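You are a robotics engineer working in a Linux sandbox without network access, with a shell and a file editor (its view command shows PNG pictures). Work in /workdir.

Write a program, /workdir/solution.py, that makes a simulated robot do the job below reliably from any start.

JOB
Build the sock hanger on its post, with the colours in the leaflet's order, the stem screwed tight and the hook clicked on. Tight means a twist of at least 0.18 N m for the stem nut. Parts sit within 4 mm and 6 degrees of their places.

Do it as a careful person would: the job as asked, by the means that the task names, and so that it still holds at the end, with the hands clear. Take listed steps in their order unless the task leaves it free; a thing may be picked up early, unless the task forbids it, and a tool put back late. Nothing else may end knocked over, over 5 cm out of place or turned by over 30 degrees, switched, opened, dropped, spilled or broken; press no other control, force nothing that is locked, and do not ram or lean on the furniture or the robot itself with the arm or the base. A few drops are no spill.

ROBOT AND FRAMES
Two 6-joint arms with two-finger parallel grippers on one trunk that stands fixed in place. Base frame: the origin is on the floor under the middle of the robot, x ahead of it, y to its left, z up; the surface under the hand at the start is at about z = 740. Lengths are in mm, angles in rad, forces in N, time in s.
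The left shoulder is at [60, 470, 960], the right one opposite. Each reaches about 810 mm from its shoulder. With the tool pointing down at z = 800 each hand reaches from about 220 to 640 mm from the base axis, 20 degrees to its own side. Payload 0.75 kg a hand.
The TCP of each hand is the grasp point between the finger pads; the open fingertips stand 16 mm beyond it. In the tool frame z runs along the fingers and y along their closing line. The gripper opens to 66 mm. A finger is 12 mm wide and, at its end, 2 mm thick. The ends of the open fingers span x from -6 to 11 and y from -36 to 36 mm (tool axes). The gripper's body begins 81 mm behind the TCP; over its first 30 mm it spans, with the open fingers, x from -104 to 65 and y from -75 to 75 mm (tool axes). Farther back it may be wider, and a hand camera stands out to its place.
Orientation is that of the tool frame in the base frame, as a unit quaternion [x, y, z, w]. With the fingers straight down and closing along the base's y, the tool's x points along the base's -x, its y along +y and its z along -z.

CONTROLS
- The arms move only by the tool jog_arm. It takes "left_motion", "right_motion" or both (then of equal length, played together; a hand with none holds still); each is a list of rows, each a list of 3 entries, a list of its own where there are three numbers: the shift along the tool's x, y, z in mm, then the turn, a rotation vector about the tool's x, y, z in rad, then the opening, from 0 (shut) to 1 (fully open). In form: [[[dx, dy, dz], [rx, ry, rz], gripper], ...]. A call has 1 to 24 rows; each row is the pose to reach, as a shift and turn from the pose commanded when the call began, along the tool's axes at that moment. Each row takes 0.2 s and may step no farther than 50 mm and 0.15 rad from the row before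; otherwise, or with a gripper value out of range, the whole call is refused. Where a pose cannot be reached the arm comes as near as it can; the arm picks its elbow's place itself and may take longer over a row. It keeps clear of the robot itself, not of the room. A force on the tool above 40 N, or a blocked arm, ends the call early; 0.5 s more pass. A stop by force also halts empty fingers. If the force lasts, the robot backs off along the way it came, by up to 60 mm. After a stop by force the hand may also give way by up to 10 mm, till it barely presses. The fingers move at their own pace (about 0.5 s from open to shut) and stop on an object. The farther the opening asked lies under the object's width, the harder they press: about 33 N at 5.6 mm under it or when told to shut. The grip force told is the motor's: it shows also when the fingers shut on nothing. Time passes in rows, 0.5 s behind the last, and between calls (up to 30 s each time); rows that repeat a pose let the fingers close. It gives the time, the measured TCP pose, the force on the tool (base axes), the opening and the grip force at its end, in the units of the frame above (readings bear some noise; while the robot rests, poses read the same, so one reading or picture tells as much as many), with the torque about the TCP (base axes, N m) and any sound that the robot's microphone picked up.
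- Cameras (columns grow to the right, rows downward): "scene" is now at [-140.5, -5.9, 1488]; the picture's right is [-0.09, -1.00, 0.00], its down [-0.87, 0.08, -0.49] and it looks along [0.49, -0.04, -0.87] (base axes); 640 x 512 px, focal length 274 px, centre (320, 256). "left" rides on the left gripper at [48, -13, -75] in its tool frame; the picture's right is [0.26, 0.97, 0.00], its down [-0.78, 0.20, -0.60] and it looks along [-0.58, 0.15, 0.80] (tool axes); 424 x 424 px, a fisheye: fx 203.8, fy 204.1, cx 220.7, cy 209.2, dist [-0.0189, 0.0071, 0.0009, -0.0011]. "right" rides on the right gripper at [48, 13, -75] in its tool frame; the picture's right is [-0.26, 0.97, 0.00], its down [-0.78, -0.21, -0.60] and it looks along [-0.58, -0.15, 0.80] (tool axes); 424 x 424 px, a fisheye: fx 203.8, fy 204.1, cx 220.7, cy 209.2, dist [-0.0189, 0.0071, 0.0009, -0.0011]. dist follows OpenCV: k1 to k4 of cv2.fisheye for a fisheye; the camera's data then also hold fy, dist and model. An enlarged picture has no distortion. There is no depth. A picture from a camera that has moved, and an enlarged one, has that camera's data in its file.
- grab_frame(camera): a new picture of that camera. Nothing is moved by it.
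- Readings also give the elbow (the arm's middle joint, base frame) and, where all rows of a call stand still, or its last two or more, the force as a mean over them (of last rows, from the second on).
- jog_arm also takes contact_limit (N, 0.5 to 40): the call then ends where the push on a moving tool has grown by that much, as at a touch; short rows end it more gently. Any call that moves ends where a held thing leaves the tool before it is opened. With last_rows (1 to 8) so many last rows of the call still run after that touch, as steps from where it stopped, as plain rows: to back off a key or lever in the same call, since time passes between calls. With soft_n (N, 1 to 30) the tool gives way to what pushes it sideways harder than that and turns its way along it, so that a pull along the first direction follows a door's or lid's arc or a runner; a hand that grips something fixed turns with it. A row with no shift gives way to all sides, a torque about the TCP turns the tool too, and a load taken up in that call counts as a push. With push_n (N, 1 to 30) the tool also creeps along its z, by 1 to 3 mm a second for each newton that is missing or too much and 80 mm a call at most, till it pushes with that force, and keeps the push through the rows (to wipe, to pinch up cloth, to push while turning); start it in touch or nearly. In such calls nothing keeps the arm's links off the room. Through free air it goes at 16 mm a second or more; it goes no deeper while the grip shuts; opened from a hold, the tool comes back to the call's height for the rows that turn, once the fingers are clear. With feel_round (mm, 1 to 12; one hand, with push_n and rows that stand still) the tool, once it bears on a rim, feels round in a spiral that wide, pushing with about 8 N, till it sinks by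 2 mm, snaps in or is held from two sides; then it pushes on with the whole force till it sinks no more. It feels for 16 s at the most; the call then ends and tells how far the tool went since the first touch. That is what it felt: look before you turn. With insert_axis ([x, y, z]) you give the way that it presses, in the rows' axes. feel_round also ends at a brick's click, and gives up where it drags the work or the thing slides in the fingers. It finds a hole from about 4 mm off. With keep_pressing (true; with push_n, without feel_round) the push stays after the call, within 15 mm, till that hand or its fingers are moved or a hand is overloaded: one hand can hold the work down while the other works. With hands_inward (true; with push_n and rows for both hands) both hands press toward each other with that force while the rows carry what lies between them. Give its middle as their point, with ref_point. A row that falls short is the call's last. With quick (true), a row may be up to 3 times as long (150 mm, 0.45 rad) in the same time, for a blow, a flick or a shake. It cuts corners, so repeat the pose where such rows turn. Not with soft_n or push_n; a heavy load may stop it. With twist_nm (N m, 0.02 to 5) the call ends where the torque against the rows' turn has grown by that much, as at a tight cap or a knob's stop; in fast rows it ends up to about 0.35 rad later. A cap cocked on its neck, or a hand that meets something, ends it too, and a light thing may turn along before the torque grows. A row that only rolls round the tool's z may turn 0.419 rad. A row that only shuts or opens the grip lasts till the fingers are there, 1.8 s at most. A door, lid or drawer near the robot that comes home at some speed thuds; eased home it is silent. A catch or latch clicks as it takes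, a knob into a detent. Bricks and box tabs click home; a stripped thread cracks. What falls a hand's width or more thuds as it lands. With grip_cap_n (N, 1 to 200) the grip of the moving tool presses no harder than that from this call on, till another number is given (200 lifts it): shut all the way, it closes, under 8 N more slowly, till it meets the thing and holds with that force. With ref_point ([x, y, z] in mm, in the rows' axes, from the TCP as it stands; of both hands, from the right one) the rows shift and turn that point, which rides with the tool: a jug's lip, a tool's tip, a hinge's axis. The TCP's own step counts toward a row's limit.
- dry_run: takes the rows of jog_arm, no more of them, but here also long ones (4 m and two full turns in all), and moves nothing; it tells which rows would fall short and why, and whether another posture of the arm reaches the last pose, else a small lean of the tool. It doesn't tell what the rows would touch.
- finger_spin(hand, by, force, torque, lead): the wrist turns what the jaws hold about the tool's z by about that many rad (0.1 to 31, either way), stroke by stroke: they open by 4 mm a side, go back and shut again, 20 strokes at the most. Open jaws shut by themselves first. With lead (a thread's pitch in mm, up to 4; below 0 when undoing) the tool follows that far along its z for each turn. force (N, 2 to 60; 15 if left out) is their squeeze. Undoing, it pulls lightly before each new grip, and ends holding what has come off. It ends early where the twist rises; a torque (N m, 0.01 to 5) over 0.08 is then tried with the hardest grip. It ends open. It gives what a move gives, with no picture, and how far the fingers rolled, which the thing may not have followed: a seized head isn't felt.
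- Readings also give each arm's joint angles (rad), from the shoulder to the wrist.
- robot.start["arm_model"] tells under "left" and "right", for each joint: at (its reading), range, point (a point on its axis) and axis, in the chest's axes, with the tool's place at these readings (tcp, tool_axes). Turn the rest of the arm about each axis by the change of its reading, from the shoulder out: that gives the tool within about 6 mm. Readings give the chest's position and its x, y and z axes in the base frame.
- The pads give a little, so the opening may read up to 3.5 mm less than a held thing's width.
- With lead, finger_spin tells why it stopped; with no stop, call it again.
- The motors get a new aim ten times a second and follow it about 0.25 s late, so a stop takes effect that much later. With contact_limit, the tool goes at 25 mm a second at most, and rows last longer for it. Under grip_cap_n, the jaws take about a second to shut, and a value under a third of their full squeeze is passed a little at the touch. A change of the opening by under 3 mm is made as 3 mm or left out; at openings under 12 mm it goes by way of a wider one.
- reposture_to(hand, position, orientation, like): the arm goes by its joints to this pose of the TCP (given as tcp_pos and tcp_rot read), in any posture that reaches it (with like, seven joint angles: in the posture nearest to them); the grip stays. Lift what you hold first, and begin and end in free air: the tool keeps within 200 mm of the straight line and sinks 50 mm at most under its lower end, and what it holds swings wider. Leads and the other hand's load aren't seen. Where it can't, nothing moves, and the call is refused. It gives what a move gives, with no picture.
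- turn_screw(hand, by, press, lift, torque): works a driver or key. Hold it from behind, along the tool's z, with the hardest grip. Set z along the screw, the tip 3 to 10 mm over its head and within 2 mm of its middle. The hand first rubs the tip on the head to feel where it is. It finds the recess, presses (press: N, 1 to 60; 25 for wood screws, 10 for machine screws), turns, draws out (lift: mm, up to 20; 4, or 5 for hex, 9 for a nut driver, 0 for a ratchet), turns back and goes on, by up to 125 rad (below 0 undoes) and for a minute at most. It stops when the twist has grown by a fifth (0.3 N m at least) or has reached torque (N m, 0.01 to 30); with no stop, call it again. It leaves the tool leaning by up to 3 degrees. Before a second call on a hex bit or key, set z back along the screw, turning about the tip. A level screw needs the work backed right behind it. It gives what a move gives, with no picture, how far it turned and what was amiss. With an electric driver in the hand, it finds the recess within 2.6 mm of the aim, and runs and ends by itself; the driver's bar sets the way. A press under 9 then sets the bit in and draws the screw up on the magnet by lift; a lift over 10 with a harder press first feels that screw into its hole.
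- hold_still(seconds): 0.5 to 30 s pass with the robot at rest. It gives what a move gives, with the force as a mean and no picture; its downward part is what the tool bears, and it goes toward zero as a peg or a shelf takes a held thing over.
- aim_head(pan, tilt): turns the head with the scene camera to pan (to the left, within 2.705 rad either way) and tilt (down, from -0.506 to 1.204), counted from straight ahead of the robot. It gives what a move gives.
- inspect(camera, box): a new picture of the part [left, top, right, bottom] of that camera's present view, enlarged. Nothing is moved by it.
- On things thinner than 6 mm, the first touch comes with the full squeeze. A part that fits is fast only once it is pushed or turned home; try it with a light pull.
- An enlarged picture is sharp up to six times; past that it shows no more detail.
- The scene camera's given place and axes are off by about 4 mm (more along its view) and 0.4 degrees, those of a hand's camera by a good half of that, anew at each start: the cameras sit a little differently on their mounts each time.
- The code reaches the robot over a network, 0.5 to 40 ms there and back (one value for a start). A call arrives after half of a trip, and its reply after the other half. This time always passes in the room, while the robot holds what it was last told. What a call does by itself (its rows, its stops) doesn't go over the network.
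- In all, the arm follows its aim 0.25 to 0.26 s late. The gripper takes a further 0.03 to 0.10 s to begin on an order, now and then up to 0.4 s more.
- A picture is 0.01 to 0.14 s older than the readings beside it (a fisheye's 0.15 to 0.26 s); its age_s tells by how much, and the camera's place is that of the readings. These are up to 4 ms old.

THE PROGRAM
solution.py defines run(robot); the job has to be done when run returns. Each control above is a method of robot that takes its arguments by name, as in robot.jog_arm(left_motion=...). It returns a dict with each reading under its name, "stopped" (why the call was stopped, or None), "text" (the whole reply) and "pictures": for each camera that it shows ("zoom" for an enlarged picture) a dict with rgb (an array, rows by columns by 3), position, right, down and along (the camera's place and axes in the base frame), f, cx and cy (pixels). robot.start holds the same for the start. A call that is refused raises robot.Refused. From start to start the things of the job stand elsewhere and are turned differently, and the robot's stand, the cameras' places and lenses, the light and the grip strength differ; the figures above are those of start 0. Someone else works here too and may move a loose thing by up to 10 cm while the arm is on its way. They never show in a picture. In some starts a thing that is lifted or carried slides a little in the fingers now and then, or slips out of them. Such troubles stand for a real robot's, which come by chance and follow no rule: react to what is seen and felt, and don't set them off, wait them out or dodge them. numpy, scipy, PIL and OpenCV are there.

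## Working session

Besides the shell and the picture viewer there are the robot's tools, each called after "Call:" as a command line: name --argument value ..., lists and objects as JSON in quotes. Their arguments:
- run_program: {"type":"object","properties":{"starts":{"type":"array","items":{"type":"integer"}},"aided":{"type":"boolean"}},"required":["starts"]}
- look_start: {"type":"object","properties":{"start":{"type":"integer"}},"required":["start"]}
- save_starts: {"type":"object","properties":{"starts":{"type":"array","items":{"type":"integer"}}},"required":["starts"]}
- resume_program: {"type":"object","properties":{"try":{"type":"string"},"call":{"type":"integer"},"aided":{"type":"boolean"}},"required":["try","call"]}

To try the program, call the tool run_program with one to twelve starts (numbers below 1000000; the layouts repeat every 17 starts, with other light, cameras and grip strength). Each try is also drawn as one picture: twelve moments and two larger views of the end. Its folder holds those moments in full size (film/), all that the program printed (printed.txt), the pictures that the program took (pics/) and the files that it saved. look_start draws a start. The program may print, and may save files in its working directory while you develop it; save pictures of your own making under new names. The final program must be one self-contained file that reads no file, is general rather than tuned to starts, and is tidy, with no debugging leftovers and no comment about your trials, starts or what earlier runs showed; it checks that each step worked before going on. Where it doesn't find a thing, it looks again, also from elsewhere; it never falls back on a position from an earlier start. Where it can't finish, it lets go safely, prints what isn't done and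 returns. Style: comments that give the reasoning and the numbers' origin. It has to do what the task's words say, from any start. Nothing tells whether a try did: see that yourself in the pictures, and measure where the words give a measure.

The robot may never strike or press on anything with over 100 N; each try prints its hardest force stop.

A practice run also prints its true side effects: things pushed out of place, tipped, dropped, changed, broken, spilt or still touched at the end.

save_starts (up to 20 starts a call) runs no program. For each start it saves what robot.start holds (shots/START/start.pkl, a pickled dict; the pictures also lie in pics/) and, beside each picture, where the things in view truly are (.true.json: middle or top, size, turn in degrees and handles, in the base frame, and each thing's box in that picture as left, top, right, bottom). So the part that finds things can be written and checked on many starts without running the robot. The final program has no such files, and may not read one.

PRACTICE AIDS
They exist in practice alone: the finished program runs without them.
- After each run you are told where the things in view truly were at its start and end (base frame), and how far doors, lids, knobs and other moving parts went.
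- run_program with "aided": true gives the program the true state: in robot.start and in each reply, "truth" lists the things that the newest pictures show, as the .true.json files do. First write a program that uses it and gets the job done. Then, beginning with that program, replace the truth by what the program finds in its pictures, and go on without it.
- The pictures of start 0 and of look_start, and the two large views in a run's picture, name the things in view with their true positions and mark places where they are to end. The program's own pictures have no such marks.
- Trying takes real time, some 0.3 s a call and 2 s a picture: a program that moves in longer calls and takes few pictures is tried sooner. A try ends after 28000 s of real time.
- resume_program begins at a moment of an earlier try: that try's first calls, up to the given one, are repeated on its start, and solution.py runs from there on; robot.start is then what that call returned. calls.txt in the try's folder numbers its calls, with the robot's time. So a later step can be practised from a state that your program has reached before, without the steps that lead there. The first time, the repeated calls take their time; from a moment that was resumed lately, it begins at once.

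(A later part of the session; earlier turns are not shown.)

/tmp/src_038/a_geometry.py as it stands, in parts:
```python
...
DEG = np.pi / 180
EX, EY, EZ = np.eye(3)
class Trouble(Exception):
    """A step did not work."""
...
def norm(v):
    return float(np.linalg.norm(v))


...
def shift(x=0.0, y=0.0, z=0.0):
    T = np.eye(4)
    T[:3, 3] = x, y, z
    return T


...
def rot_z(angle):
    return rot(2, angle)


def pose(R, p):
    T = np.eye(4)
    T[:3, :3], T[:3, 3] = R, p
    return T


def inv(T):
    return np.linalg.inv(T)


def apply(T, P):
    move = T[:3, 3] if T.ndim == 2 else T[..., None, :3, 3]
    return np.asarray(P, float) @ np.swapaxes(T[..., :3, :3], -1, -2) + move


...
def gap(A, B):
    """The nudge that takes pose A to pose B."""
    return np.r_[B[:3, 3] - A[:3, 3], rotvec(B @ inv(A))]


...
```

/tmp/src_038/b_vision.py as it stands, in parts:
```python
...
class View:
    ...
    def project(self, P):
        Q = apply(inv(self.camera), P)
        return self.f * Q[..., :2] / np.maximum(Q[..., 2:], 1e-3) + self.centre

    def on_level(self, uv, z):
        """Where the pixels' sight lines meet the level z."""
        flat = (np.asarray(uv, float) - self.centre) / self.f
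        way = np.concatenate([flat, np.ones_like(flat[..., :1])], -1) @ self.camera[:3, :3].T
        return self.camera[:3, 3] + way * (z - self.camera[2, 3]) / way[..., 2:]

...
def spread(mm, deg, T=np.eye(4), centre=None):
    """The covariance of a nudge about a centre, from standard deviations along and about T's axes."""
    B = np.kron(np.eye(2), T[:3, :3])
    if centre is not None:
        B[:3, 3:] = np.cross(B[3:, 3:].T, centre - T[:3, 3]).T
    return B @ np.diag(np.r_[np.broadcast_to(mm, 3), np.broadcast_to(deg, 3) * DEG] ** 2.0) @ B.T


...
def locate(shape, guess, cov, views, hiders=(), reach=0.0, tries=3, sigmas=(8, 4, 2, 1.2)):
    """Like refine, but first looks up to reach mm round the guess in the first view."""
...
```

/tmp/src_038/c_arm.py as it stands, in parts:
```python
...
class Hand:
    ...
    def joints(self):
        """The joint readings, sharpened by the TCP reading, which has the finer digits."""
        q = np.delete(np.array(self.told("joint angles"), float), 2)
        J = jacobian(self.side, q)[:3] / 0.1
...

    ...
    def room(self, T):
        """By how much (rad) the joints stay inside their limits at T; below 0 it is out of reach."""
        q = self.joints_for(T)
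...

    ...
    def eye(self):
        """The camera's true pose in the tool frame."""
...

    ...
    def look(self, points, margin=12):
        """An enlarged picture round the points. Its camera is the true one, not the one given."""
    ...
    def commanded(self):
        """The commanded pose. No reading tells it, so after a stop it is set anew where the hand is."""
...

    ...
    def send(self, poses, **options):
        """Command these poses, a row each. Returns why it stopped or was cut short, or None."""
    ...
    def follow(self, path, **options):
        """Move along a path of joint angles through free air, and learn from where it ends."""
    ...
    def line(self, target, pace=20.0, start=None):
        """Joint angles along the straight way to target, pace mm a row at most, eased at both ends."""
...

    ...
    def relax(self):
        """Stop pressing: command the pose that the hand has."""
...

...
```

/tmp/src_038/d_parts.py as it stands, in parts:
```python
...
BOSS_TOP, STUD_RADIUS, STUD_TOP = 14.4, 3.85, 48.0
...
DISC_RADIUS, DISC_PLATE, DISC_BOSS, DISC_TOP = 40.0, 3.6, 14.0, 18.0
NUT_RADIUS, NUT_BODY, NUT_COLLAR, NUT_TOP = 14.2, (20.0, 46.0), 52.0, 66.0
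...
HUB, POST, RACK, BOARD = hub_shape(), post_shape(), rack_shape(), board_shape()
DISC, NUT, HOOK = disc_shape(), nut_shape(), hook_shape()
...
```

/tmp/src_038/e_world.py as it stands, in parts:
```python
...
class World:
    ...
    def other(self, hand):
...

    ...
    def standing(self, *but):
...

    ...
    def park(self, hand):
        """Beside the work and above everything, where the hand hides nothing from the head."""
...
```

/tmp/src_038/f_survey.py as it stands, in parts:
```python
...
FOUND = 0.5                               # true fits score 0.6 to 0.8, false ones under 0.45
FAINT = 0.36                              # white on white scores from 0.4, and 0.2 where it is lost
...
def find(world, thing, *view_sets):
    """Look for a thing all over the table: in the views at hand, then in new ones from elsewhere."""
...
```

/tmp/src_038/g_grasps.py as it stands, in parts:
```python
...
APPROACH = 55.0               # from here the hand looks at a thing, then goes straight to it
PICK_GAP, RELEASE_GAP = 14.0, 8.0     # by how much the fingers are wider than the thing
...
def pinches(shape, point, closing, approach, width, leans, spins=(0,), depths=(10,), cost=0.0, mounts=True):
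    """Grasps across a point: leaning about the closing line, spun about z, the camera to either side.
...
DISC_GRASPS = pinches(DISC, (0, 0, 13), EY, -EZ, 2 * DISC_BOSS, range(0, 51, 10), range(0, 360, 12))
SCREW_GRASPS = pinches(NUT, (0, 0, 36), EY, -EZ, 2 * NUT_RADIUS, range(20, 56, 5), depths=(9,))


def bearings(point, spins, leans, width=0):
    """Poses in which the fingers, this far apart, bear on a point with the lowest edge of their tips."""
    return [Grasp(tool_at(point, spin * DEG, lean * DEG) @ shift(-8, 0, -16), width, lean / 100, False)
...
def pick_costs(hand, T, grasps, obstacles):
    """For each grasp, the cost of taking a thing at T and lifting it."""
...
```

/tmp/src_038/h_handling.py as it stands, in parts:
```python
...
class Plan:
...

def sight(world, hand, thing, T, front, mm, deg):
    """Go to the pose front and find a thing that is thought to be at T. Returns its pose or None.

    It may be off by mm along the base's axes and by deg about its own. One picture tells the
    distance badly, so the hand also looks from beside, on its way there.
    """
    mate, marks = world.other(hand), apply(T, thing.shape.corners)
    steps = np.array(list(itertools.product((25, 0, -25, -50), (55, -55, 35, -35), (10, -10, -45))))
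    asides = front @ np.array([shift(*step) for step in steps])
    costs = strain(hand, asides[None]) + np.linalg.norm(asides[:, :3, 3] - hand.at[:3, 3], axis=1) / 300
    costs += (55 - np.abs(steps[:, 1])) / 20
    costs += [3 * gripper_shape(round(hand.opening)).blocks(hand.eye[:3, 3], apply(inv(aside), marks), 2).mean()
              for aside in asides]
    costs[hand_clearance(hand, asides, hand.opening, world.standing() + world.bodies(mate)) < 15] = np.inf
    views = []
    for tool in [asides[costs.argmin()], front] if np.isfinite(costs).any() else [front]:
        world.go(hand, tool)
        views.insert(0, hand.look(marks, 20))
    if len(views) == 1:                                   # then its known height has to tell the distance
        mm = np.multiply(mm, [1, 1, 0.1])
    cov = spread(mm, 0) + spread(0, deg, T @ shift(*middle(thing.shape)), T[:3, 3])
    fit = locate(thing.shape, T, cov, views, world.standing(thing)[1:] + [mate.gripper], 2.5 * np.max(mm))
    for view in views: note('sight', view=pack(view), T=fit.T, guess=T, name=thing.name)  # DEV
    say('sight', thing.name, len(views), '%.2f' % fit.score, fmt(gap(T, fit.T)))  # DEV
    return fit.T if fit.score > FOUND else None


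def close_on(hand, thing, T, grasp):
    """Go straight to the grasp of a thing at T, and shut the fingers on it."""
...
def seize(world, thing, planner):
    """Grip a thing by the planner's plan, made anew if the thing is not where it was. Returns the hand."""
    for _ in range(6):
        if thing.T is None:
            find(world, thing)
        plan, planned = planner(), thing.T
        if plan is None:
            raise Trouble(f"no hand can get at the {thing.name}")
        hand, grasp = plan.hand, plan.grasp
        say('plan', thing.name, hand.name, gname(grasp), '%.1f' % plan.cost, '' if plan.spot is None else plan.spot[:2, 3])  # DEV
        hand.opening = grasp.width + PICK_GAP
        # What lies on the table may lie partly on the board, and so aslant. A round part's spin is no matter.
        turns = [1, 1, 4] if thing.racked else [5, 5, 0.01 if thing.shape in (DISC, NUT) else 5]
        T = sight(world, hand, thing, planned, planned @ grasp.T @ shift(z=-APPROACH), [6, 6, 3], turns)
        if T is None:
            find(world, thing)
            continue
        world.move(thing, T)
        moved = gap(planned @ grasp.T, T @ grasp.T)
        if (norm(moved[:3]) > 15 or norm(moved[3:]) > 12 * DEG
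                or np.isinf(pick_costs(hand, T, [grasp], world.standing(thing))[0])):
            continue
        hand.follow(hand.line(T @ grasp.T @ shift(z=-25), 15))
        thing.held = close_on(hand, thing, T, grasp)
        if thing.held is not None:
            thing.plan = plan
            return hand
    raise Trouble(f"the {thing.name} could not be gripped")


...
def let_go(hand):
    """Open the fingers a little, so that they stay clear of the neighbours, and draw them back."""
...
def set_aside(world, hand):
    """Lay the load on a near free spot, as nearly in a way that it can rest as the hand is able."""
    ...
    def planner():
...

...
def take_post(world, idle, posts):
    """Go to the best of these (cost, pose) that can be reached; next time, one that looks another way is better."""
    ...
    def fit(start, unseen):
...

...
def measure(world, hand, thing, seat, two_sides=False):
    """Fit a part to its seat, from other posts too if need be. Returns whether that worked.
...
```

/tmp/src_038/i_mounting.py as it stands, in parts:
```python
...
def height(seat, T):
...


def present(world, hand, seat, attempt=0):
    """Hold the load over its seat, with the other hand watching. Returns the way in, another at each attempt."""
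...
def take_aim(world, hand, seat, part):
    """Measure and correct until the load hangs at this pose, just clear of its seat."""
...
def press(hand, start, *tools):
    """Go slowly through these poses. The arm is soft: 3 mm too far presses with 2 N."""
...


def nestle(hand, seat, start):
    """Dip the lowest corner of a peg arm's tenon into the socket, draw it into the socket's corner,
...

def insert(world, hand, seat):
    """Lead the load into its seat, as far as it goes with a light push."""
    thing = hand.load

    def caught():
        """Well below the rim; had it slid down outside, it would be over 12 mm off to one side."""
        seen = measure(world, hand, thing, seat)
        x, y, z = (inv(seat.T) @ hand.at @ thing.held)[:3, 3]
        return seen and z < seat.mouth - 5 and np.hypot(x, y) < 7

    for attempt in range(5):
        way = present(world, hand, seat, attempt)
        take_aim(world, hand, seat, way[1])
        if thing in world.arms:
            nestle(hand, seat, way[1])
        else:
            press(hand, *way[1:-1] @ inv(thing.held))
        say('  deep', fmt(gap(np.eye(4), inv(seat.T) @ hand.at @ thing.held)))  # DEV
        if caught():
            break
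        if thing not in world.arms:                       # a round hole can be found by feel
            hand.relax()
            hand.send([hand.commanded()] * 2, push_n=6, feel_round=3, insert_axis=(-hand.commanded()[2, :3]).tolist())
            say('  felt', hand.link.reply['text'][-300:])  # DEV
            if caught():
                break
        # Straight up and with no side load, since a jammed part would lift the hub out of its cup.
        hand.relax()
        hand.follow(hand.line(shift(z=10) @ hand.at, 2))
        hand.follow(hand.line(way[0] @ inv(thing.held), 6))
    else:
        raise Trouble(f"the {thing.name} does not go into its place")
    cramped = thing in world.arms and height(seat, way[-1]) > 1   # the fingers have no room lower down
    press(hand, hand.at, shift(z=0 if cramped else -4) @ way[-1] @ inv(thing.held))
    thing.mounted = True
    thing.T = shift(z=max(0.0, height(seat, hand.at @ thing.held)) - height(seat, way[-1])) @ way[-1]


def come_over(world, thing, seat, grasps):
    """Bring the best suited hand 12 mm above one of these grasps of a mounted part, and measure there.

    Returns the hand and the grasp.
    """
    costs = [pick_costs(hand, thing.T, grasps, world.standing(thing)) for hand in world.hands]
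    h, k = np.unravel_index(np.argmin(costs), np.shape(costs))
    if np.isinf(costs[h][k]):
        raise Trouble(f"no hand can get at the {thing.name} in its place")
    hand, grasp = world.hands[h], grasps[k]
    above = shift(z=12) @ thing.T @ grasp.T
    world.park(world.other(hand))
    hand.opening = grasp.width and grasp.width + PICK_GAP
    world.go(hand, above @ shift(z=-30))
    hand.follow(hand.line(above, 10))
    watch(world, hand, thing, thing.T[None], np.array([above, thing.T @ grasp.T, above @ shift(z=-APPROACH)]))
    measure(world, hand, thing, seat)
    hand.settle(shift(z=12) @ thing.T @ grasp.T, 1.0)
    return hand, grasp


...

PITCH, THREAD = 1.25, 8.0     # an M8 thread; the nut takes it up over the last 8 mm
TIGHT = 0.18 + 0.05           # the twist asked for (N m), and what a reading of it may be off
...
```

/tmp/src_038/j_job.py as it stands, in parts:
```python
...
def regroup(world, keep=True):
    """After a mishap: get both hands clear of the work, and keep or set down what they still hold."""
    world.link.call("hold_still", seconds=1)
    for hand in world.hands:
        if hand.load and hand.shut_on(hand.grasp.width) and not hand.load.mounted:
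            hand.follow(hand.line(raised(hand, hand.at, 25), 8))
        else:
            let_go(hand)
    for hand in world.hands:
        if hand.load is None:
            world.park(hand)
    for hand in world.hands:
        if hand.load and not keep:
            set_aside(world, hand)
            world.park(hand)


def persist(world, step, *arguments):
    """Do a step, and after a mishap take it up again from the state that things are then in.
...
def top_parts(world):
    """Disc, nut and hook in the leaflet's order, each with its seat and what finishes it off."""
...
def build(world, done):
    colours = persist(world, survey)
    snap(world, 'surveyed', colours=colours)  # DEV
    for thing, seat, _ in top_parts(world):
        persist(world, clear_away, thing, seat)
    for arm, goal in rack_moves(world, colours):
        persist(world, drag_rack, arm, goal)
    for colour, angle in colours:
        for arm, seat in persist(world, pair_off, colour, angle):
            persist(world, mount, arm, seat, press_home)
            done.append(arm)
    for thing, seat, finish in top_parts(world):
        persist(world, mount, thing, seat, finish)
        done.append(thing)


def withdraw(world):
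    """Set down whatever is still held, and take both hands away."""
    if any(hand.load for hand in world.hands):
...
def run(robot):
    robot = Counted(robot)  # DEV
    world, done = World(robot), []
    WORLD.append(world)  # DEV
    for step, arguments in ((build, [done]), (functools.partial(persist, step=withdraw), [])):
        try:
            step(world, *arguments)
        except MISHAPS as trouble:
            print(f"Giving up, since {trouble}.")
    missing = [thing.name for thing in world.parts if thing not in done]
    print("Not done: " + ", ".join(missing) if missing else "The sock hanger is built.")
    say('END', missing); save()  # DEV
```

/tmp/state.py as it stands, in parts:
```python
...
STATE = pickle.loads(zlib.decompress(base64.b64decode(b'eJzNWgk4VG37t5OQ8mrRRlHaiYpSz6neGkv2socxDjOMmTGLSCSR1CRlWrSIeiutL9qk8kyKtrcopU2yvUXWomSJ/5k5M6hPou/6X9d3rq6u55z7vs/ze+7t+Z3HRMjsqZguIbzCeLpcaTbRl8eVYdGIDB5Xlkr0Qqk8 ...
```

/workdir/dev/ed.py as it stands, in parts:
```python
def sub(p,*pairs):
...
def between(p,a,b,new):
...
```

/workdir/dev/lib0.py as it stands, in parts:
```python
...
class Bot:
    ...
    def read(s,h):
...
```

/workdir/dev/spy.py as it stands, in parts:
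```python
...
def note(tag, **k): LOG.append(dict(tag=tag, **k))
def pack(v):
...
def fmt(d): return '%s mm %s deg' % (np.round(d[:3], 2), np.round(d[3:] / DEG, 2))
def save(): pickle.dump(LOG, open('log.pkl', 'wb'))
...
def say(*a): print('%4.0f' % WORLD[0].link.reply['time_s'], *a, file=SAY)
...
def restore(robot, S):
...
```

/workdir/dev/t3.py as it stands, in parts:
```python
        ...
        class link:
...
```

View /workdir/pics/m.png

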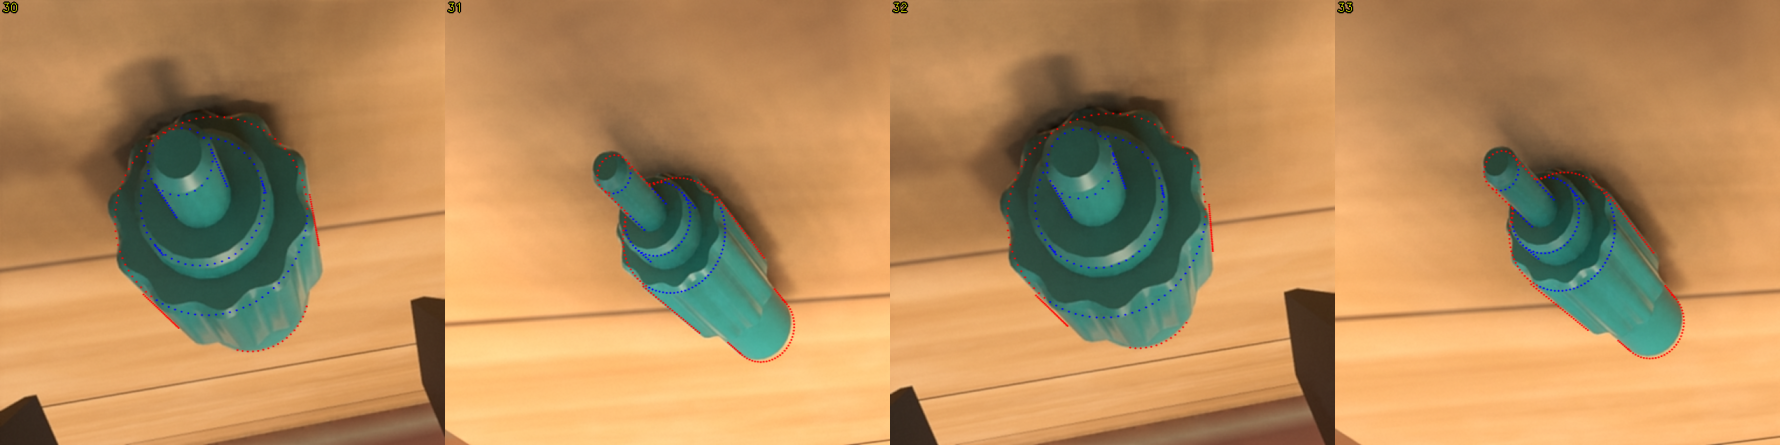

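```bash
cd /workdir; cat > /tmp/ed1.py <<'EOF'
exec(open('/workdir/dev/ed.py').read())
between('src/i_mounting.py','def insert(world, hand, seat):','def come_over(','''def insert(world, hand, seat):
    """Lead the load into its seat, as far as it goes with a light push."""
    thing = hand.load

    def inside():
        """Well below the rim; had it slid down outside, it would be over 12 mm off to one side."""
        x, y, z = (inv(seat.T) @ hand.at @ thing.held)[:3, 3]
        return z < seat.mouth - 5 and np.hypot(x, y) < 7

    def caught():
        """One side view tells the distance badly. So it takes a second one to overrule the joints."""
        held, felt = thing.held, inside()
        measure(world, hand, thing, seat)
        if felt and not inside() and take_post(world, world.other(hand), world.other(hand).posts):
            thing.held = held
            measure(world, hand, thing, seat)
        return inside()

    for attempt in range(5):
        way = present(world, hand, seat, attempt)
        take_aim(world, hand, seat, way[1])
        if thing in world.arms:
            nestle(hand, seat, way[1])
        else:
            press(hand, *way[1:-1] @ inv(thing.held))
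        say('  deep', fmt(gap(np.eye(4), inv(seat.T) @ hand.at @ thing.held)))  # DEV
        if caught():
            break
        if thing not in world.arms:                       # a round hole can be found by feel
            hand.relax()
            hand.send([hand.commanded()] * 2, push_n=6, feel_round=3, insert_axis=(-hand.commanded()[2, :3]).tolist())
            say('  felt', hand.link.reply['text'][-300:])  # DEV
            if caught():
                break
        # Straight up and with no side load, since a jammed part would lift the hub out of its cup.
        hand.relax()
        below = max(0.0, seat.mouth - height(seat, hand.at @ thing.held))
        hand.follow(hand.line(shift(z=below + 14) @ hand.at, 2.5))
    else:
        raise Trouble(f"the {thing.name} does not go into its place")
    cramped = thing in world.arms and height(seat, way[-1]) > 1   # the fingers have no room lower down
    to_go = height(seat, hand.at @ thing.held) - height(seat, way[-1])
    press(hand, hand.at, shift(z=-to_go - (0 if cramped else 4)) @ hand.at)
    thing.mounted = True
    thing.T = shift(z=max(0.0, height(seat, hand.at @ thing.held)) - height(seat, way[-1])) @ way[-1]


''')
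sub('src/h_handling.py',
('def sight(world, hand, thing, T, front, mm, deg):','def sight(world, hand, thing, T, front, mm, deg, least=FOUND):'),
('    return fit.T if fit.score > FOUND else None\n\n\ndef close_on','    return fit.T if fit.score > least else None\n\n\ndef close_on'),
('''    for _ in range(6):
        if thing.T is None:
            find(world, thing)
        plan, planned = planner(), thing.T''','''    least = FOUND
    for _ in range(6):
        if thing.T is None:
            find(world, thing)
        plan, planned = planner(), thing.T'''),
('''[6, 6, 3], turns)
        if T is None:
            find(world, thing)
''','''[6, 6, 3], turns, least)
        if T is None:
            find(world, thing)
            least = FAINT if norm(gap(planned, thing.T)[:3]) < 10 else FOUND     # it is there after all
'''))
EOF
python3 /tmp/ed1.py; grep -n "def insert" -A3 src/i_mounting.py; grep -c "def come_over" src/i_mounting.py; cat src/e_world.py; sed -n 60,333p src/c_arm.py
```

```text
95:def insert(world, hand, seat):
96-    """Lead the load into its seat, as far as it goes with a light push."""
97-    thing = hand.load
98-
1


# ---------------------------------------------------------------------------
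# The things in the room, and ways between them
# ---------------------------------------------------------------------------

class Thing:
    def __init__(self, name, shape, T=None, rests=(), grasps=None):
        self.name, self.shape, self.rests, self.grasps = name, shape, rests, grasps
        self.T = T                            # where it stands; None in a hand or while lost
        self.held = None                      # its pose in the tool frame, while a hand has it
        self.plan = None                      # the plan by which it was last gripped
        self.racked = shape is RACK or rests is RACK_RESTS    # a piece of a rack, or an arm still in one
        self.mounted = False


def clearance(P, pad, obstacles, most=30.0):
    """For each set of points in P, how far it stays from the obstacles beyond each point's pad."""
    flat, pad = np.array(P.reshape(-1, 3).T, np.float32, order="C"), np.broadcast_to(pad, P.shape[:-1]).ravel()
    far, reach = np.full(len(pad), float(most)), most + pad.max(initial=0)
    for shape, T in obstacles:
        corners, back = apply(T, shape.corners), np.float32(inv(T))
        low, high = np.float32([corners.min(0) - reach, corners.max(0) + reach])[..., None]
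        near = np.nonzero(((flat > low) & (flat < high)).all(0))[0]
        if len(near):
            far[near] = np.minimum(far[near], shape.distance(back[:3, :3] @ flat[:, near] + back[:3, 3:], reach) - pad[near])
    return far.reshape(P.shape[:-1]).min(-1)


def gripper_clearance(tools, width, obstacles):
    """The farther a point is from the TCP, the less surely it is placed: its pad is 4 % of that."""
    skin = gripper_shape(round(width)).skin
    return clearance(apply(tools, skin), 0.04 * np.linalg.norm(skin, axis=1), obstacles)


def hand_clearance(hand, tools, width, obstacles, load=None):
    """The clearance of gripper, forearm and a load (shape, pose in the tool frame) at these poses."""
    elbows = joint_frames(hand.side, inverse(hand.side, tools))[1]
    least = np.minimum(gripper_clearance(tools, width, obstacles),
                       clearance(apply(elbows, np.outer(np.linspace(0, FOREARM, 9), EZ)), 52, obstacles))
    if load is not None:
        least = np.minimum(least, clearance(apply(tools @ load[1], load[0].skin), 0, obstacles))
    return least


def arm_bodies(hand, T, width):
    """The hand's gripper and forearm as obstacles, with the tool at T."""
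    return [(gripper_shape(round(width)), T), (FOREARM_SHAPE, joint_frames(hand.side, inverse(hand.side, T))[1])]


def raised(hand, T, height):
    """T lifted, and drawn in towards the shoulder as far as it takes to keep it in reach."""
    T = shift(z=height) @ T
    w = T[:3, 3] - WRIST_TO_TCP * T[:3, 2] - shoulder(hand.side)
    most = np.sqrt(max(598 ** 2 - w[2] ** 2, 0))
    return shift(*-polar(max(0.0, norm(w[:2]) - most) * min(1, height / 30), heading(w))) @ T


class World:
    def __init__(self, robot):
        self.link = Link(robot)
        self.hands = [Hand(self.link, "left"), Hand(self.link, "right")]
        self.head, self.head_fix = View(robot.start["pictures"]["scene"]), np.eye(4)
        self.things = [Thing("furniture", FURNITURE, np.eye(4))]
        self.hub = self.add("hub", HUB, rests=HUB_RESTS)
        self.arms = [self.add(f"{colour} peg arm", ARMS[colour], rests=RACK_RESTS, grasps=ARM_GRASPS)
                     for colour in 2 * COLOURS]
        self.disc = self.add("disc", DISC, rests=DISC_RESTS, grasps=DISC_GRASPS)
        self.nut = self.add("stem nut", NUT, rests=NUT_RESTS, grasps=NUT_GRASPS)
        self.hook = self.add("hook", HOOK, rests=HOOK_RESTS, grasps=HOOK_GRASPS)
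        self.parts = [*self.arms, self.disc, self.nut, self.hook]
        self.post, self.leaflet = self.add("post", POST), self.add("leaflet", LEAFLET)
        self.racks = [self.add("rack", RACK) for _ in self.arms]
        self.board = self.add("board", BOARD, rests=BOARD_RESTS)

    def add(self, *description, **more):
        self.things.append(Thing(*description, **more))
        return self.things[-1]

    def rack_at(self, T):
        """The pieces of the rack that has a slot at T, and the arms in it. Its slots span 132 mm."""
        return [thing for thing in self.things
                if thing.racked and thing.T is not None and norm(gap(T, thing.T)[:3]) < 150]

    def move(self, thing, T):
        """Note a thing's new place. With an arm in a rack go that rack and its other arms."""
        old = thing.T
        for other in self.rack_at(old) if thing.racked and old is not None else []:
            other.T = nudged(other.T, gap(old, T) * [1, 1, 1, 0, 0, 1], old[:3, 3])
        thing.T = T
        if thing.racked and T is not None:
            self.racks[self.arms.index(thing)].T = T @ rot_y(-DROOP)

    def look(self, points, margin):
        """An enlarged picture from the head that holds these points."""
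        view = self.link.enlarge("scene", self.head.project(apply(inv(self.head_fix), points)), margin, 85)
        view.camera = self.head_fix @ view.camera
        return view

    def other(self, hand):
        return self.hands[hand is self.hands[0]]

    def holder(self, thing):
        return next((hand for hand in self.hands if hand.load is thing), None)

    def standing(self, *but):
        return [(thing.shape, thing.T) for thing in self.things if thing.T is not None and thing not in but]

    def bodies(self, hand):
        """A hand with its load, as it is now."""
        load = [(hand.load.shape, hand.at @ hand.load.held)] if hand.load else []
        return arm_bodies(hand, hand.at, hand.width) + load

    def route(self, hand, target, margin=14.0):
        """Joint angles to target: up, across and down, as low as keeps the margin. None if blocked."""
        obstacles = self.standing() + self.bodies(self.other(hand))
        load = hand.load and (hand.load.shape, hand.load.held)
        width = max(hand.width, hand.opening)
        ends = np.array([hand.at, target])
        at_ends = np.minimum(hand_clearance(hand, ends, width, obstacles, load), margin) - 1.5

        def free(path):
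            """Near either end it needs no more clearance than that end has."""
            fine = np.vstack([path, (path[1:] + path[:-1]) / 2])
            tools = hand.pose_at(fine)
            away = np.linalg.norm(tools[:, None, :3, 3] - ends[:, :3, 3], axis=2)
            need = np.minimum((at_ends + 0.15 * np.maximum(away - 30, 0)).min(1), margin)
            return (hand_clearance(hand, tools, width, obstacles, load) >= need).all()

        def climb(T, q, slant):
            """The ever longer ways up from T, and whether something stood in the way of the next."""
            ways = [q[None]]
            for height in (30, 60, 90, 120, 160, 210):
                step = hand.joints_for(raised(hand, shift(*slant * min(height, 60)) @ T, height))
                if joint_room(step) < min(joint_room(q), 0) - 0.03 or np.abs(step - ways[-1][-1]).max() > 0.7:
                    break
                if not free(np.array([ways[-1][-1], step])):
                    return ways, True
                ways.append(np.vstack([ways[-1], step]))
            return ways, False

        rises = []
        for T, q in zip(ends, (hand.joints, hand.joints_for(target))):
            ways, blocked = climb(T, q, np.zeros(3))
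            if blocked:
                ways = max([ways] + [climb(T, q, polar(0.5, a))[0] for a in np.arange(8) * 45 * DEG], key=len)
            rises.append(ways)
        for up, down in sorted(itertools.product(*rises), key=lambda pair: len(pair[0]) + len(pair[1])):
            across = np.vstack([up[-1], hand.swing(up[-1], down[-1])])
            path = np.vstack([up[1:], across[1:], down[-2::-1]])
            if free(across) and not hand.barred(path):
                return path
        return None

    def go(self, hand, target):
        """Move a hand through free air. The other hand, if it is empty, gets out of the way."""
        hand.leave()
        mate = self.other(hand)
        ahead, load = np.array([target, target @ shift(z=55)]), hand.load and (hand.load.shape, hand.load.held)
        if mate.load is None and hand_clearance(hand, ahead, hand.opening, self.bodies(mate), load).min() < 25:
            self.park(mate)
        path = self.route(hand, target)
        for blocker in (mate, hand) if mate.load is None else (hand,):
            if path is None:
                self.park(blocker)
                path = self.route(hand, target)
        if path is None:
            raise Trouble(f"no free way for the {hand.name} hand")
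        hand.follow(path)

    def park(self, hand):
        """Beside the work and above everything, where the hand hides nothing from the head."""
        hand.leave()
        target = tool_at([330, -480 * hand.side, 1000], 0, 0)
        if norm(gap(hand.at, target)[:3]) > 20:
            path = self.route(hand, target)
            path = self.route(hand, target, 3.0) if path is None else path
            if path is None:
                raise Trouble(f"the {hand.name} hand is hemmed in")
            hand.follow(path)

def eased(rows):
    """Shares 0..1 of a move that takes so many rows at full pace; a long one starts and ends slower."""
    n = max(1, int(np.ceil(rows)))
    steps = np.r_[0.5, np.ones(n - 1), 0.5] if n > 2 else np.ones(n)
    return np.cumsum(steps) / steps.sum()


# ---------------------------------------------------------------------------
# One hand: true poses in, rows out
# ---------------------------------------------------------------------------

FULL_OPENING = 66.0
# What makes the true pose differ from the one read: six joint zeros, the sag of the three
# pitching joints, and what the fingertips leave unknown of the camera's seat (shift and turn).
# Their likely sizes:
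ERROR_SIZES = np.r_[np.array([1.2, 1.2, 1.2, 2.5, 2.5, 2.5, 0.4, 0.4, 0.4]) * DEG, [0.7] * 3, [0.25 * DEG] * 3]
# How far a joint's command has to lead it (rad) to keep it sliding against its friction,
# backward and forward, as measured in free air. Each hand refines its own copy as it goes.
SLIDING_LEAD = np.array([[-0.003, -0.033, -0.014, -0.002, -0.004, -0.002],
                         [0.003, -0.003, 0.002, 0.002, 0.001, 0.002]])
LEAD_PLAY = np.array([0.003, 0.015, 0.01, 0.001, 0.004, 0.001])
STIFFNESS = np.array([80, 300, 260, 45, 45, 10])      # N m per rad that a joint trails its command


class Link:
    """The robot's calls, and the newest reply that had readings."""

    def __init__(self, robot):
        self.robot, self.reply = robot, robot.start
        self.heard = ""                       # the sounds picked up since this was last cleared

    def ask(self, name, **arguments):
        try:
            return getattr(self.robot, name)(**arguments)
        except self.robot.Refused as refusal:
            raise Trouble(f"{name} was refused: {refusal}")

    def call(self, name, **arguments):
        self.reply = self.ask(name, **arguments)
        self.heard += str(self.reply.get("heard", ""))
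        if self.reply.get("heard") or self.reply["stopped"]: say('HEARD', self.reply.get("heard"), self.reply["stopped"])  # DEV
        return self.reply

    def enlarge(self, camera, uv, margin, least):
        """An enlarged picture that holds these pixels of the camera, at least least pixels high."""
        size = np.array(self.robot.start["pictures"][camera]["rgb"].shape[1::-1], float)
        low, high = np.clip(uv.min(0) - margin, 0, size), np.clip(uv.max(0) + margin, 0, size)
        half = size / 2 * min(1.0, max(((high - low) / size).max(), least / size[1]))
        middle = np.clip((low + high) / 2, half, size - half)
        box = np.r_[middle - half, middle + half].round().astype(int).tolist()
        return View(self.ask("inspect", camera=camera, box=box)["pictures"]["zoom"])


class Hand:
    def __init__(self, link, name):
        self.link, self.name, self.side = link, name, 1 if name == "right" else -1
        self.errors = np.zeros(len(ERROR_SIZES))
        self.fix = np.eye(4)                  # what the cameras add to the error model at this place
        self.lead = SLIDING_LEAD.copy()
        self.command = None                   # the commanded pose, while it is known
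        self.opening = self.width
        self.load = self.grasp = None         # the thing in the fingers, and how it was taken
        self.posts = []                       # while it watches the other hand: (cost, pose) to do so from
        self.lens = link.reply["pictures"][name]
        self.mount = inv(self.reading) @ View(self.lens).camera
        self.seat = np.zeros(6)               # the camera's nudge on its mount, as the fingertips show it

    def told(self, key):
        return self.link.reply[f"{self.name}_{key}"]

    @property
    def width(self):
        return float(self.told("grip_width"))

    def shut_on(self, width):
        """Whether the fingers are shut on a thing this wide; the pads give by up to 3.5 mm."""
        return -4.0 < self.width - width < 1.5

    @property
    def reading(self):
        return pose(Rotation.from_quat(self.told("tcp_rot")).as_matrix(), self.told("tcp_pos"))

    @property
    def joints(self):
        """The joint readings, sharpened by the TCP reading, which has the finer digits."""
        q = np.delete(np.array(self.told("joint angles"), float), 2)
        J = jacobian(self.side, q)[:3] / 0.1
        miss = (self.reading[:3, 3] - forward(self.side, q)[:3, 3]) / 0.1
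        return q + np.linalg.solve(J.T @ J + np.eye(6) / 0.0006 ** 2, J.T @ miss)

    def leave(self):
        """Forget what holds only for the place where the hand has been."""
        self.fix, self.posts = np.eye(4), []

    def offsets(self, q, errors=None):
        errors = self.errors if errors is None else errors
        pitch = np.cumsum(q[..., [1, 2, 4]], -1) + [UPPER_BEND, 0, 0]
        return errors[:6] + (np.sin(pitch) * errors[6:9]) @ np.eye(6)[[1, 2, 4]]

    def pose_at(self, q):
        return self.fix @ forward(self.side, q + self.offsets(q))

    def joints_for(self, T):
        q = inverse(self.side, inv(self.fix) @ T)
        return q - self.offsets(q - self.offsets(q))

    def room(self, T):
        """By how much (rad) the joints stay inside their limits at T; below 0 it is out of reach."""
        q = self.joints_for(T)
        return np.minimum(joint_room(q), joint_room(q + self.offsets(q) * [0, 0, 1, 0, 0, 0]))

    @property
    def at(self):
        return self.pose_at(self.joints)

    @property
    def gripper(self):
        return gripper_shape(round(self.width)), self.at

    def true_camera(self, q, given, errors):
        return (forward(self.side, q + self.offsets(q, errors)) @ inv(forward(self.side, q))
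                @ given @ nudged(np.eye(4), self.seat + errors[9:]))

    @property
    def eye(self):
        """The camera's true pose in the tool frame."""
        return self.mount @ nudged(np.eye(4), self.seat + self.errors[9:])

    # -- pictures -----------------------------------------------------------

    def pixels(self, P):
        """Fisheye pixels of points given in the tool frame."""
        Q = apply(inv(self.eye), P)
        angle = np.arctan2(np.hypot(Q[:, 0], Q[:, 1]), Q[:, 2])
        angle = angle * (1 + self.lens["dist"][0] * angle ** 2 + self.lens["dist"][1] * angle ** 4)
        return unit(Q[:, :2]) * (self.lens["f"] * angle)[:, None] + [self.lens["cx"], self.lens["cy"]]

    def look(self, points, margin=12):
        """An enlarged picture round the points. Its camera is the true one, not the one given."""
        uv = self.pixels(apply(inv(self.at), np.atleast_2d(points)))
        view = self.link.enlarge(self.name, uv, margin, 75)
        view.given, view.joints = view.camera, self.joints
        view.camera = self.fix @ self.true_camera(view.joints, view.given, self.errors)
        view.hiders = [self.gripper]
        return view

    # -- motion -------------------------------------------------------------

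    def command_for(self, q):
        """The pose to command for these joint angles; a pose cannot ask for an elbow beyond straight."""
        return forward(self.side, np.maximum(q, [-9, -9, UPPER_BEND + 0.07, -9, -9, -9]))

    def aim(self, q):
        """Command these joint angles outright, which also tells the pose that rows count from."""
        self.command, T = None, self.command_for(q)
        self.link.call("reposture_to", hand=self.name, position=T[:3, 3].tolist(),
                       orientation=Rotation.from_matrix(T[:3, :3]).as_quat().tolist(),
                       like=list(self.told("joint angles")))
        self.command = T

    def commanded(self):
        """The commanded pose. No reading tells it, so after a stop it is set anew where the hand is."""
        if self.command is None:
            self.aim(self.joints + self.lead.mean(0))
        return self.command

    def rows(self, poses):
        """The motion argument that commands these poses (as the motors count), a row each."""
        rows, turn = [], np.zeros(3)
        for S in inv(self.commanded()) @ poses:
            short_way = rotvec(S)                         # past half a turn it has to go on the long way round
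            turn = min(short_way, short_way - 2 * np.pi * unit(short_way), key=lambda v: norm(v - turn))
            rows.append([S[:3, 3].tolist(), turn.tolist(), float(np.clip(self.opening / FULL_OPENING, 0, 1))])
        return {self.name + "_motion": rows}

    def barred(self, path):
        """Whether the robot would cut this path of joint angles short, to keep clear of itself."""
        marks = path[np.unique(np.linspace(0, len(path) - 1, 24).round().astype(int))]
        text = self.link.ask("dry_run", **self.rows(self.command_for(marks + self.lead.mean(0))))["text"]
        if "every row" not in text: say('DRY', text[:200])  # DEV
        return "would meet" in text

    def send(self, poses, **options):
        """Command these poses, a row each. Returns why it stopped or was cut short, or None."""
        for start in range(0, len(poses), 24):
            chunk = poses[start:start + 24]
            reply = self.link.call("jog_arm", **self.rows(chunk), **options)
            short = "out of reach" in reply["text"]
            if short: say('SHORT', [v for k, v in reply.items() if 'out of reach' in k])  # DEV
            self.command = None if reply["stopped"] or short or "push_n" in options else chunk[-1]
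            if reply["stopped"] or short and "would meet" in reply["text"]:
                return reply["stopped"] or "it came too near the robot itself"
        return None

    def play(self, aims, **options):
        """Command these joint angles, with more rows put in where a step is too long for one."""
        poses, last = [], self.commanded()
        for T in self.command_for(aims):
            d = gap(last, T)
            n = int(max(norm(d[:3]) / 48, norm(d[3:]) / 0.145)) + 1
            poses += [nudged(last, d * (i + 1) / n) for i in range(n)]
            last = T
        return self.send(poses, **options)

    def leading(self, path):
        """The commands that take the joints along a path, each led by what its friction takes."""
        way = np.clip(np.diff(np.vstack([self.joints, path]), axis=0) / 0.0004, -1, 1)
        middle = self.lead.mean(0)
        return path + middle + way * (self.lead[1] - middle), way[-1]

    def follow(self, path, **options):
        """Move along a path of joint angles through free air, and learn from where it ends."""
        aims, way = self.leading(np.array(path))
        # Joints left under load creep on, so the command ends in the middle of their friction.
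        stopped = self.play(np.vstack([aims, aims[-1], path[-1] + self.lead.mean(0)]), **options)
        if stopped:
            raise Trouble(f"the {self.name} arm was stopped: {stopped}")
        miss = path[-1] - self.joints
        for j in np.nonzero((np.abs(way) == 1) & (np.abs(miss) < 0.02))[0]:
            self.lead[int(way[j] > 0), j] += 0.5 * np.clip(miss[j], -0.004, 0.004)
        self.lead = np.clip(self.lead, SLIDING_LEAD - LEAD_PLAY, SLIDING_LEAD + LEAD_PLAY)

    def line(self, target, pace=20.0, start=None):
        """Joint angles along the straight way to target, pace mm a row at most, eased at both ends."""
        start = self.at if start is None else start
        d = gap(start, target)
        shares = eased(max(norm(d[:3]) / pace, norm(d[3:]) / (0.004 * pace + 0.02)))
        return self.joints_for(np.array([nudged(start, d * s) for s in shares]))

    def swing(self, a, b, pace=40.0):
        """From joint angles a to b with every joint turning evenly: it keeps within reach and limits."""
        marks = forward(self.side, np.linspace(a, b, 7))
        steps = np.array([gap(A, B) for A, B in zip(marks, marks[1:])])
        rows = 6 * max(np.linalg.norm(steps[:, :3], axis=1).max() / pace,
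                       np.linalg.norm(steps[:, 3:], axis=1).max() / (0.0035 * pace))
        return a + np.outer(eased(rows), b - a)

    def settle(self, target, tolerance=0.7, tries=4):
        """Small moves until the TCP reads within tolerance of target. Returns what is left (mm)."""
        for _ in range(tries):
            d = gap(self.at, target)
            if norm(d[:3]) < tolerance and norm(d[3:]) < (0.3 + 0.5 * tolerance) * DEG:
                break
            self.aim(self.leading(self.joints_for(target)[None])[0][0])
        return norm(gap(self.at, target)[:3])

    def back_off(self, far):
        """Draw the fingers back along themselves, leaning them a little if the arm's reach asks for it."""
        T = self.at @ shift(z=-far)
        axis = unit(np.cross(shoulder(self.side) - T[:3, 3], T[:3, 2]))
        leaning = np.array([nudged(T, np.r_[0, 0, 0, axis * a * DEG]) for a in sorted(range(-15, 16), key=abs)])
        self.follow(self.line(leaning[np.minimum(self.room(leaning), 0).argmax()], 12))

    def pushing(self, q, force, point):
        """By how much the command leads the joint angles q when the tool pushes through a point."""
        wrench = np.r_[force, np.cross(point - self.pose_at(q)[:3, 3], force)]
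        return jacobian(self.side, q).T @ wrench / 1000 / STIFFNESS

    def bear(self, q, force, point):
        """With the tool blocked at the joint angles q, push with this force through a point.

        A command that merely lay beyond the work would also shove it sideways and twist it.
        """
        way, middle = np.sign(np.linalg.solve(jacobian(self.side, q), np.r_[force, 0, 0, 0])), self.lead.mean(0)
        return self.play(np.tile(q + middle + way * (self.lead[1] - middle) + self.pushing(q, force, point), (3, 1)))

    def relax(self):
        """Stop pressing: command the pose that the hand has."""
        self.play((self.joints + self.lead.mean(0))[None])

    def grip(self, opening):
        self.opening = opening
        self.send([self.commanded()] * 3)
```

```bash
cd /workdir; python3 dev/showm.py 039_start362 -12:-6 0.6 3; sed -n 1,60p src/c_arm.py | grep -n "^def \|^[A-Z_, ]* = "; grep -n "^def \|^class " src/a_geometry.py; cat dev/e20.py
```

```text
120
7:UPPER_ARM, FOREARM, WRIST_TO_TCP, UPPER_BEND = 305.94, 300.0, 199.7, 0.1974
10:JOINT_LOW = np.array([-2.9, -1.7, 0.34, -2.9, 0.22, -3.02])
11:JOINT_HIGH = np.array([2.9, 1.15, 3.0, 2.9, 2.12, 3.02])
14:def shoulder(side):
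19:def joint_frames(side, q):
27:def forward(side, q):
31:def jacobian(side, q):
39:def inverse(side, T):
46:    M = rot_y(-fore) @ rot_z(-heading(w)) @ T
52:def joint_room(q):
56:def tool_at(p, towards, lean):
15:class Trouble(Exception):
23:def unit(v):
28:def norm(v):
32:def wrap(angle):
36:def heading(v):
40:def polar(r, angle, z=0.0):
44:def shift(x=0.0, y=0.0, z=0.0):
50:def rot(axis, angle):
59:def rot_x(angle):
63:def rot_y(angle):
67:def rot_z(angle):
71:def pose(R, p):
77:def inv(T):
81:def apply(T, P):
86:def rotvec(T):
90:def rotmat(v):
94:def nudged(T, d, centre=None):
100:def gap(A, B):
105:def angle_between(a, b):

def run(robot):
    W = restore(robot, STATE)
    colours = [('blue', 90*DEG), ('green', 135*DEG), ('yellow', 0.0), ('pink', 45*DEG)]
    try:
        for colour, angle in colours:
            arms = [a for a in W.arms if a.shape is ARMS[colour]]
            if all(a.mounted for a in arms): continue
            if any(a.mounted for a in arms):
                done = [a for a in arms if a.mounted][0]; arm = [a for a in arms if not a.mounted][0]
                turn = angle if norm(gap(socket(W, angle), done.T)[:3]) > 20 else angle + np.pi
                jobs = [(arm, arm_seat(W, turn, W.standing(*arms)))]
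            else:
                jobs = persist(W, pair_off, colour, angle)
            for arm, seat in jobs:
                persist(W, mount, arm, seat, press_home)
    finally:
        save()
```

View /workdir/pics/m.png

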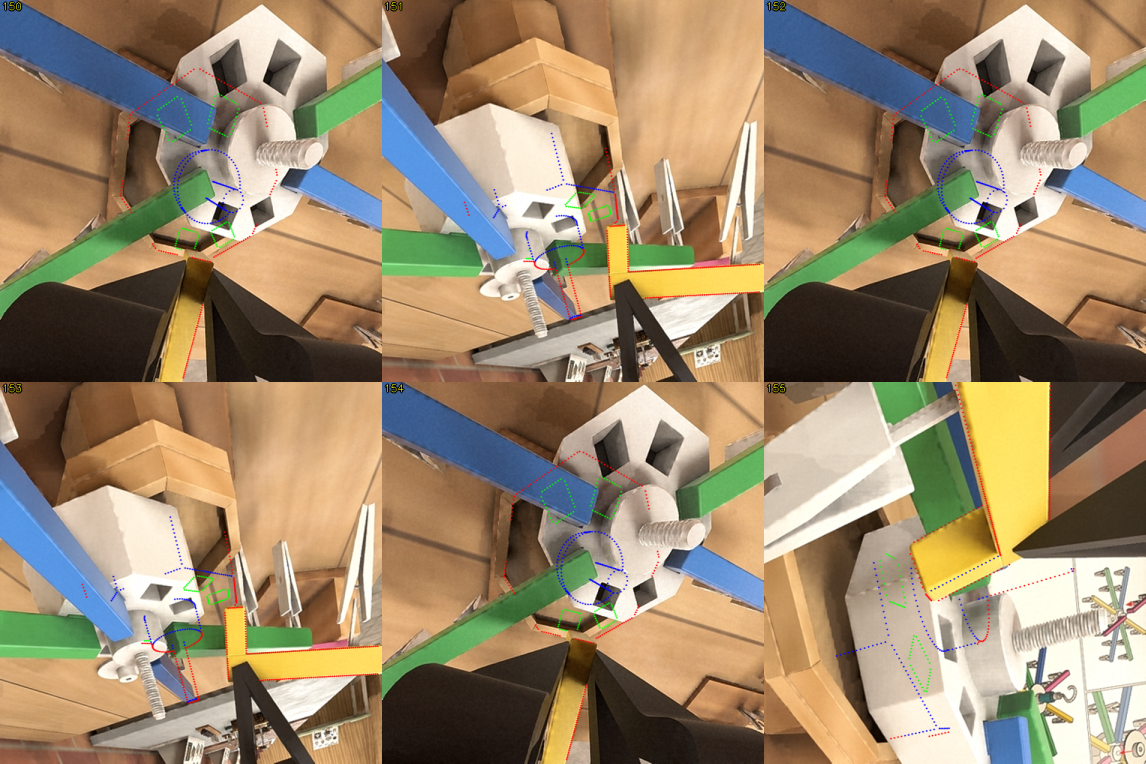

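```bash
cd /workdir; cat > /tmp/ed2.py <<'EOF'
exec(open('/workdir/dev/ed.py').read())
sub('src/g_grasps.py',
('''SCREW_GRASPS = pinches(NUT, (0, 0, 36), EY, -EZ, 2 * NUT_RADIUS, range(20, 56, 5), depths=(9,))
''','''SCREW_GRASPS = pinches(NUT, (0, 0, 36), EY, -EZ, 2 * NUT_RADIUS, range(20, 56, 5), depths=(9,))
# The whole hanger is shifted by what stands highest on its axis.
HANDLES = {shape: pinches(shape, (0, 0, z), EY, -EZ, 2 * radius, range(10, 56, 10), range(0, 360, 15), (9,))
           for shape, z, radius in ((HUB, 36, STUD_RADIUS), (DISC, 13, DISC_BOSS), (NUT, 36, NUT_RADIUS))}
'''))
sub('src/i_mounting.py',
('''            hand.relax()
            hand.send([hand.commanded()] * 2, push_n=6, feel_round=3, insert_axis=(-hand.commanded()[2, :3]).tolist())
            say('  felt', hand.link.reply['text'][-300:])  # DEV
''','''            hand.feel_down(3)
'''),
('''def come_over(world, thing, seat, grasps):
    """Bring the best suited hand 12 mm above one of these grasps of a mounted part, and measure there.

    Returns the hand and the grasp.
    """
    costs = [pick_costs(hand, thing.T, grasps, world.standing(thing)) for hand in world.hands]
    h, k = np.unravel_index(np.argmin(costs), np.shape(costs))
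    if np.isinf(costs[h][k]):
        raise Trouble(f"no hand can get at the {thing.name} in its place")
    hand, grasp = world.hands[h], grasps[k]
    above = shift(z=12) @ thing.T @ grasp.T
    world.park(world.other(hand))
    hand.opening = grasp.width and grasp.width + PICK_GAP
''','''def choose(world, thing, grasps):
    """The best suited hand and grasp for a mounted part. That hand gets ready, and the other makes room."""
    costs = [pick_costs(hand, thing.T, grasps, world.standing(thing)) for hand in world.hands]
    h, k = np.unravel_index(np.argmin(costs), np.shape(costs))
    if np.isinf(costs[h][k]):
        raise Trouble(f"no hand can get at the {thing.name} in its place")
    hand, grasp = world.hands[h], grasps[k]
    world.park(world.other(hand))
    hand.opening = grasp.width and grasp.width + PICK_GAP
    return hand, grasp


def come_over(world, thing, seat, grasps):
    """Bring a hand 12 mm above one of these grasps of a mounted part, and measure there. Returns both."""
    hand, grasp = choose(world, thing, grasps)
    above = shift(z=12) @ thing.T @ grasp.T
'''),
('''PITCH, THREAD = 1.25''','''def seat_hanger(world):
    """The hub sits loosely in a cup 10 mm deep. If it has got onto the rim, slide it back till it drops in.

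    Both are octagons with about 2 degrees of play, so each attempt turns the hub a little differently.
    """
    hanger = [world.hub] + [part for part in world.parts if part.mounted]
    top = [thing for thing in hanger if thing.shape in HANDLES][-1]
    home, places = top.T, [thing.T for thing in hanger]

    def note_at(T):
        for thing, place in zip(hanger, places):
            thing.T = T @ inv(home) @ place

    for twist in (0, 3, -3, 6, -6):
        for hand in world.hands:
            world.park(hand)
        view = world.look(apply(home, top.shape.corners), 15)
        fit = locate(top.shape, home, spread([15, 15, 0.5], [1, 1, 3]), [view], world.standing(top)[1:], 45, 6)
        say('hanger', top.name, '%.2f' % fit.score, fmt(gap(home, fit.T))); note('sight', view=pack(view), T=fit.T, guess=home, name='head ' + top.name)  # DEV
        if fit.score > FAINT and norm(gap(home, fit.T)[:3]) < 4:
            return
        try:
            note_at(pose(fit.T[:3, :3], view.on_level(view.project(fit.T[:3, 3]), home[2, 3] + 8)))
            hand, grasp = choose(world, top, HANDLES[top.shape])
            T = sight(world, hand, top, top.T, top.T @ grasp.T @ shift(z=-APPROACH), [8, 8, 6], [6, 6, 3], FAINT)
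            if T is None:
                raise Trouble("the hub is not on its post")
            if T[2, 3] < home[2, 3] + 3:
                return
            held = close_on(hand, top, T, grasp)
            if held is not None:
                press(hand, hand.at, shift(z=T[2, 3] - home[2, 3]) @ home @ rot_z(twist * DEG) @ inv(held))
                hand.feel_down(5)
                hand.relax()
                let_go(hand)
        finally:
            note_at(home)
    raise Trouble("the hub does not sit in its cup")


PITCH, THREAD = 1.25'''))
sub('src/c_arm.py',
('''    def grip(self, opening):''','''    def feel_down(self, far):
        """Push straight down with 6 N, and feel for a way in up to so far to the sides."""
        self.relax()
        self.send([self.commanded()] * 2, push_n=6, feel_round=far, insert_axis=(-self.commanded()[2, :3]).tolist())
        say('  felt', self.link.reply['text'][-300:])  # DEV

    def grip(self, opening):'''))
sub('src/j_job.py',
('''            set_aside(world, hand)
            world.park(hand)
''','''            set_aside(world, hand)
            world.park(hand)
    if world.post.T is not None and not any(hand.load for hand in world.hands):
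        seat_hanger(world)
'''),
('''    for thing, seat, finish in top_parts(world):
        persist(world, mount, thing, seat, finish)
        done.append(thing)
''','''    for thing, seat, finish in top_parts(world):
        persist(world, seat_hanger)
        persist(world, mount, thing, seat, finish)
        done.append(thing)
    persist(world, seat_hanger)
    done.append(world.hub)
'''),
('for thing in world.parts if thing not in done]','for thing in (*world.parts, world.hub) if thing not in done]'))
EOF
python3 /tmp/ed2.py; cat > dev/e21.py <<'EOF'

def run(robot):
    W = restore(robot, STATE)
    try:
        regroup(W, False)
    finally:
        save()
EOF
python3 dev/resume.py 039_start362 trouble dev/e21.py 1
```

```text
[('surveyed', 47, 64), ('blue peg arm done', 133, 198), ('blue peg arm done', 186, 268), ('green peg arm done', 251, 368), ('green peg arm done', 306, 459), ('trouble', 381, 588), ('trouble', 405, 630), ('trouble', 449, 722), ('trouble', 475, 780), ('trouble', 518, 867), ('trouble', 544, 919)]
try 039_start362 call 405
404 630.3 s inspect
405 630.4 s inspect
406 633.6 s hold_still
```

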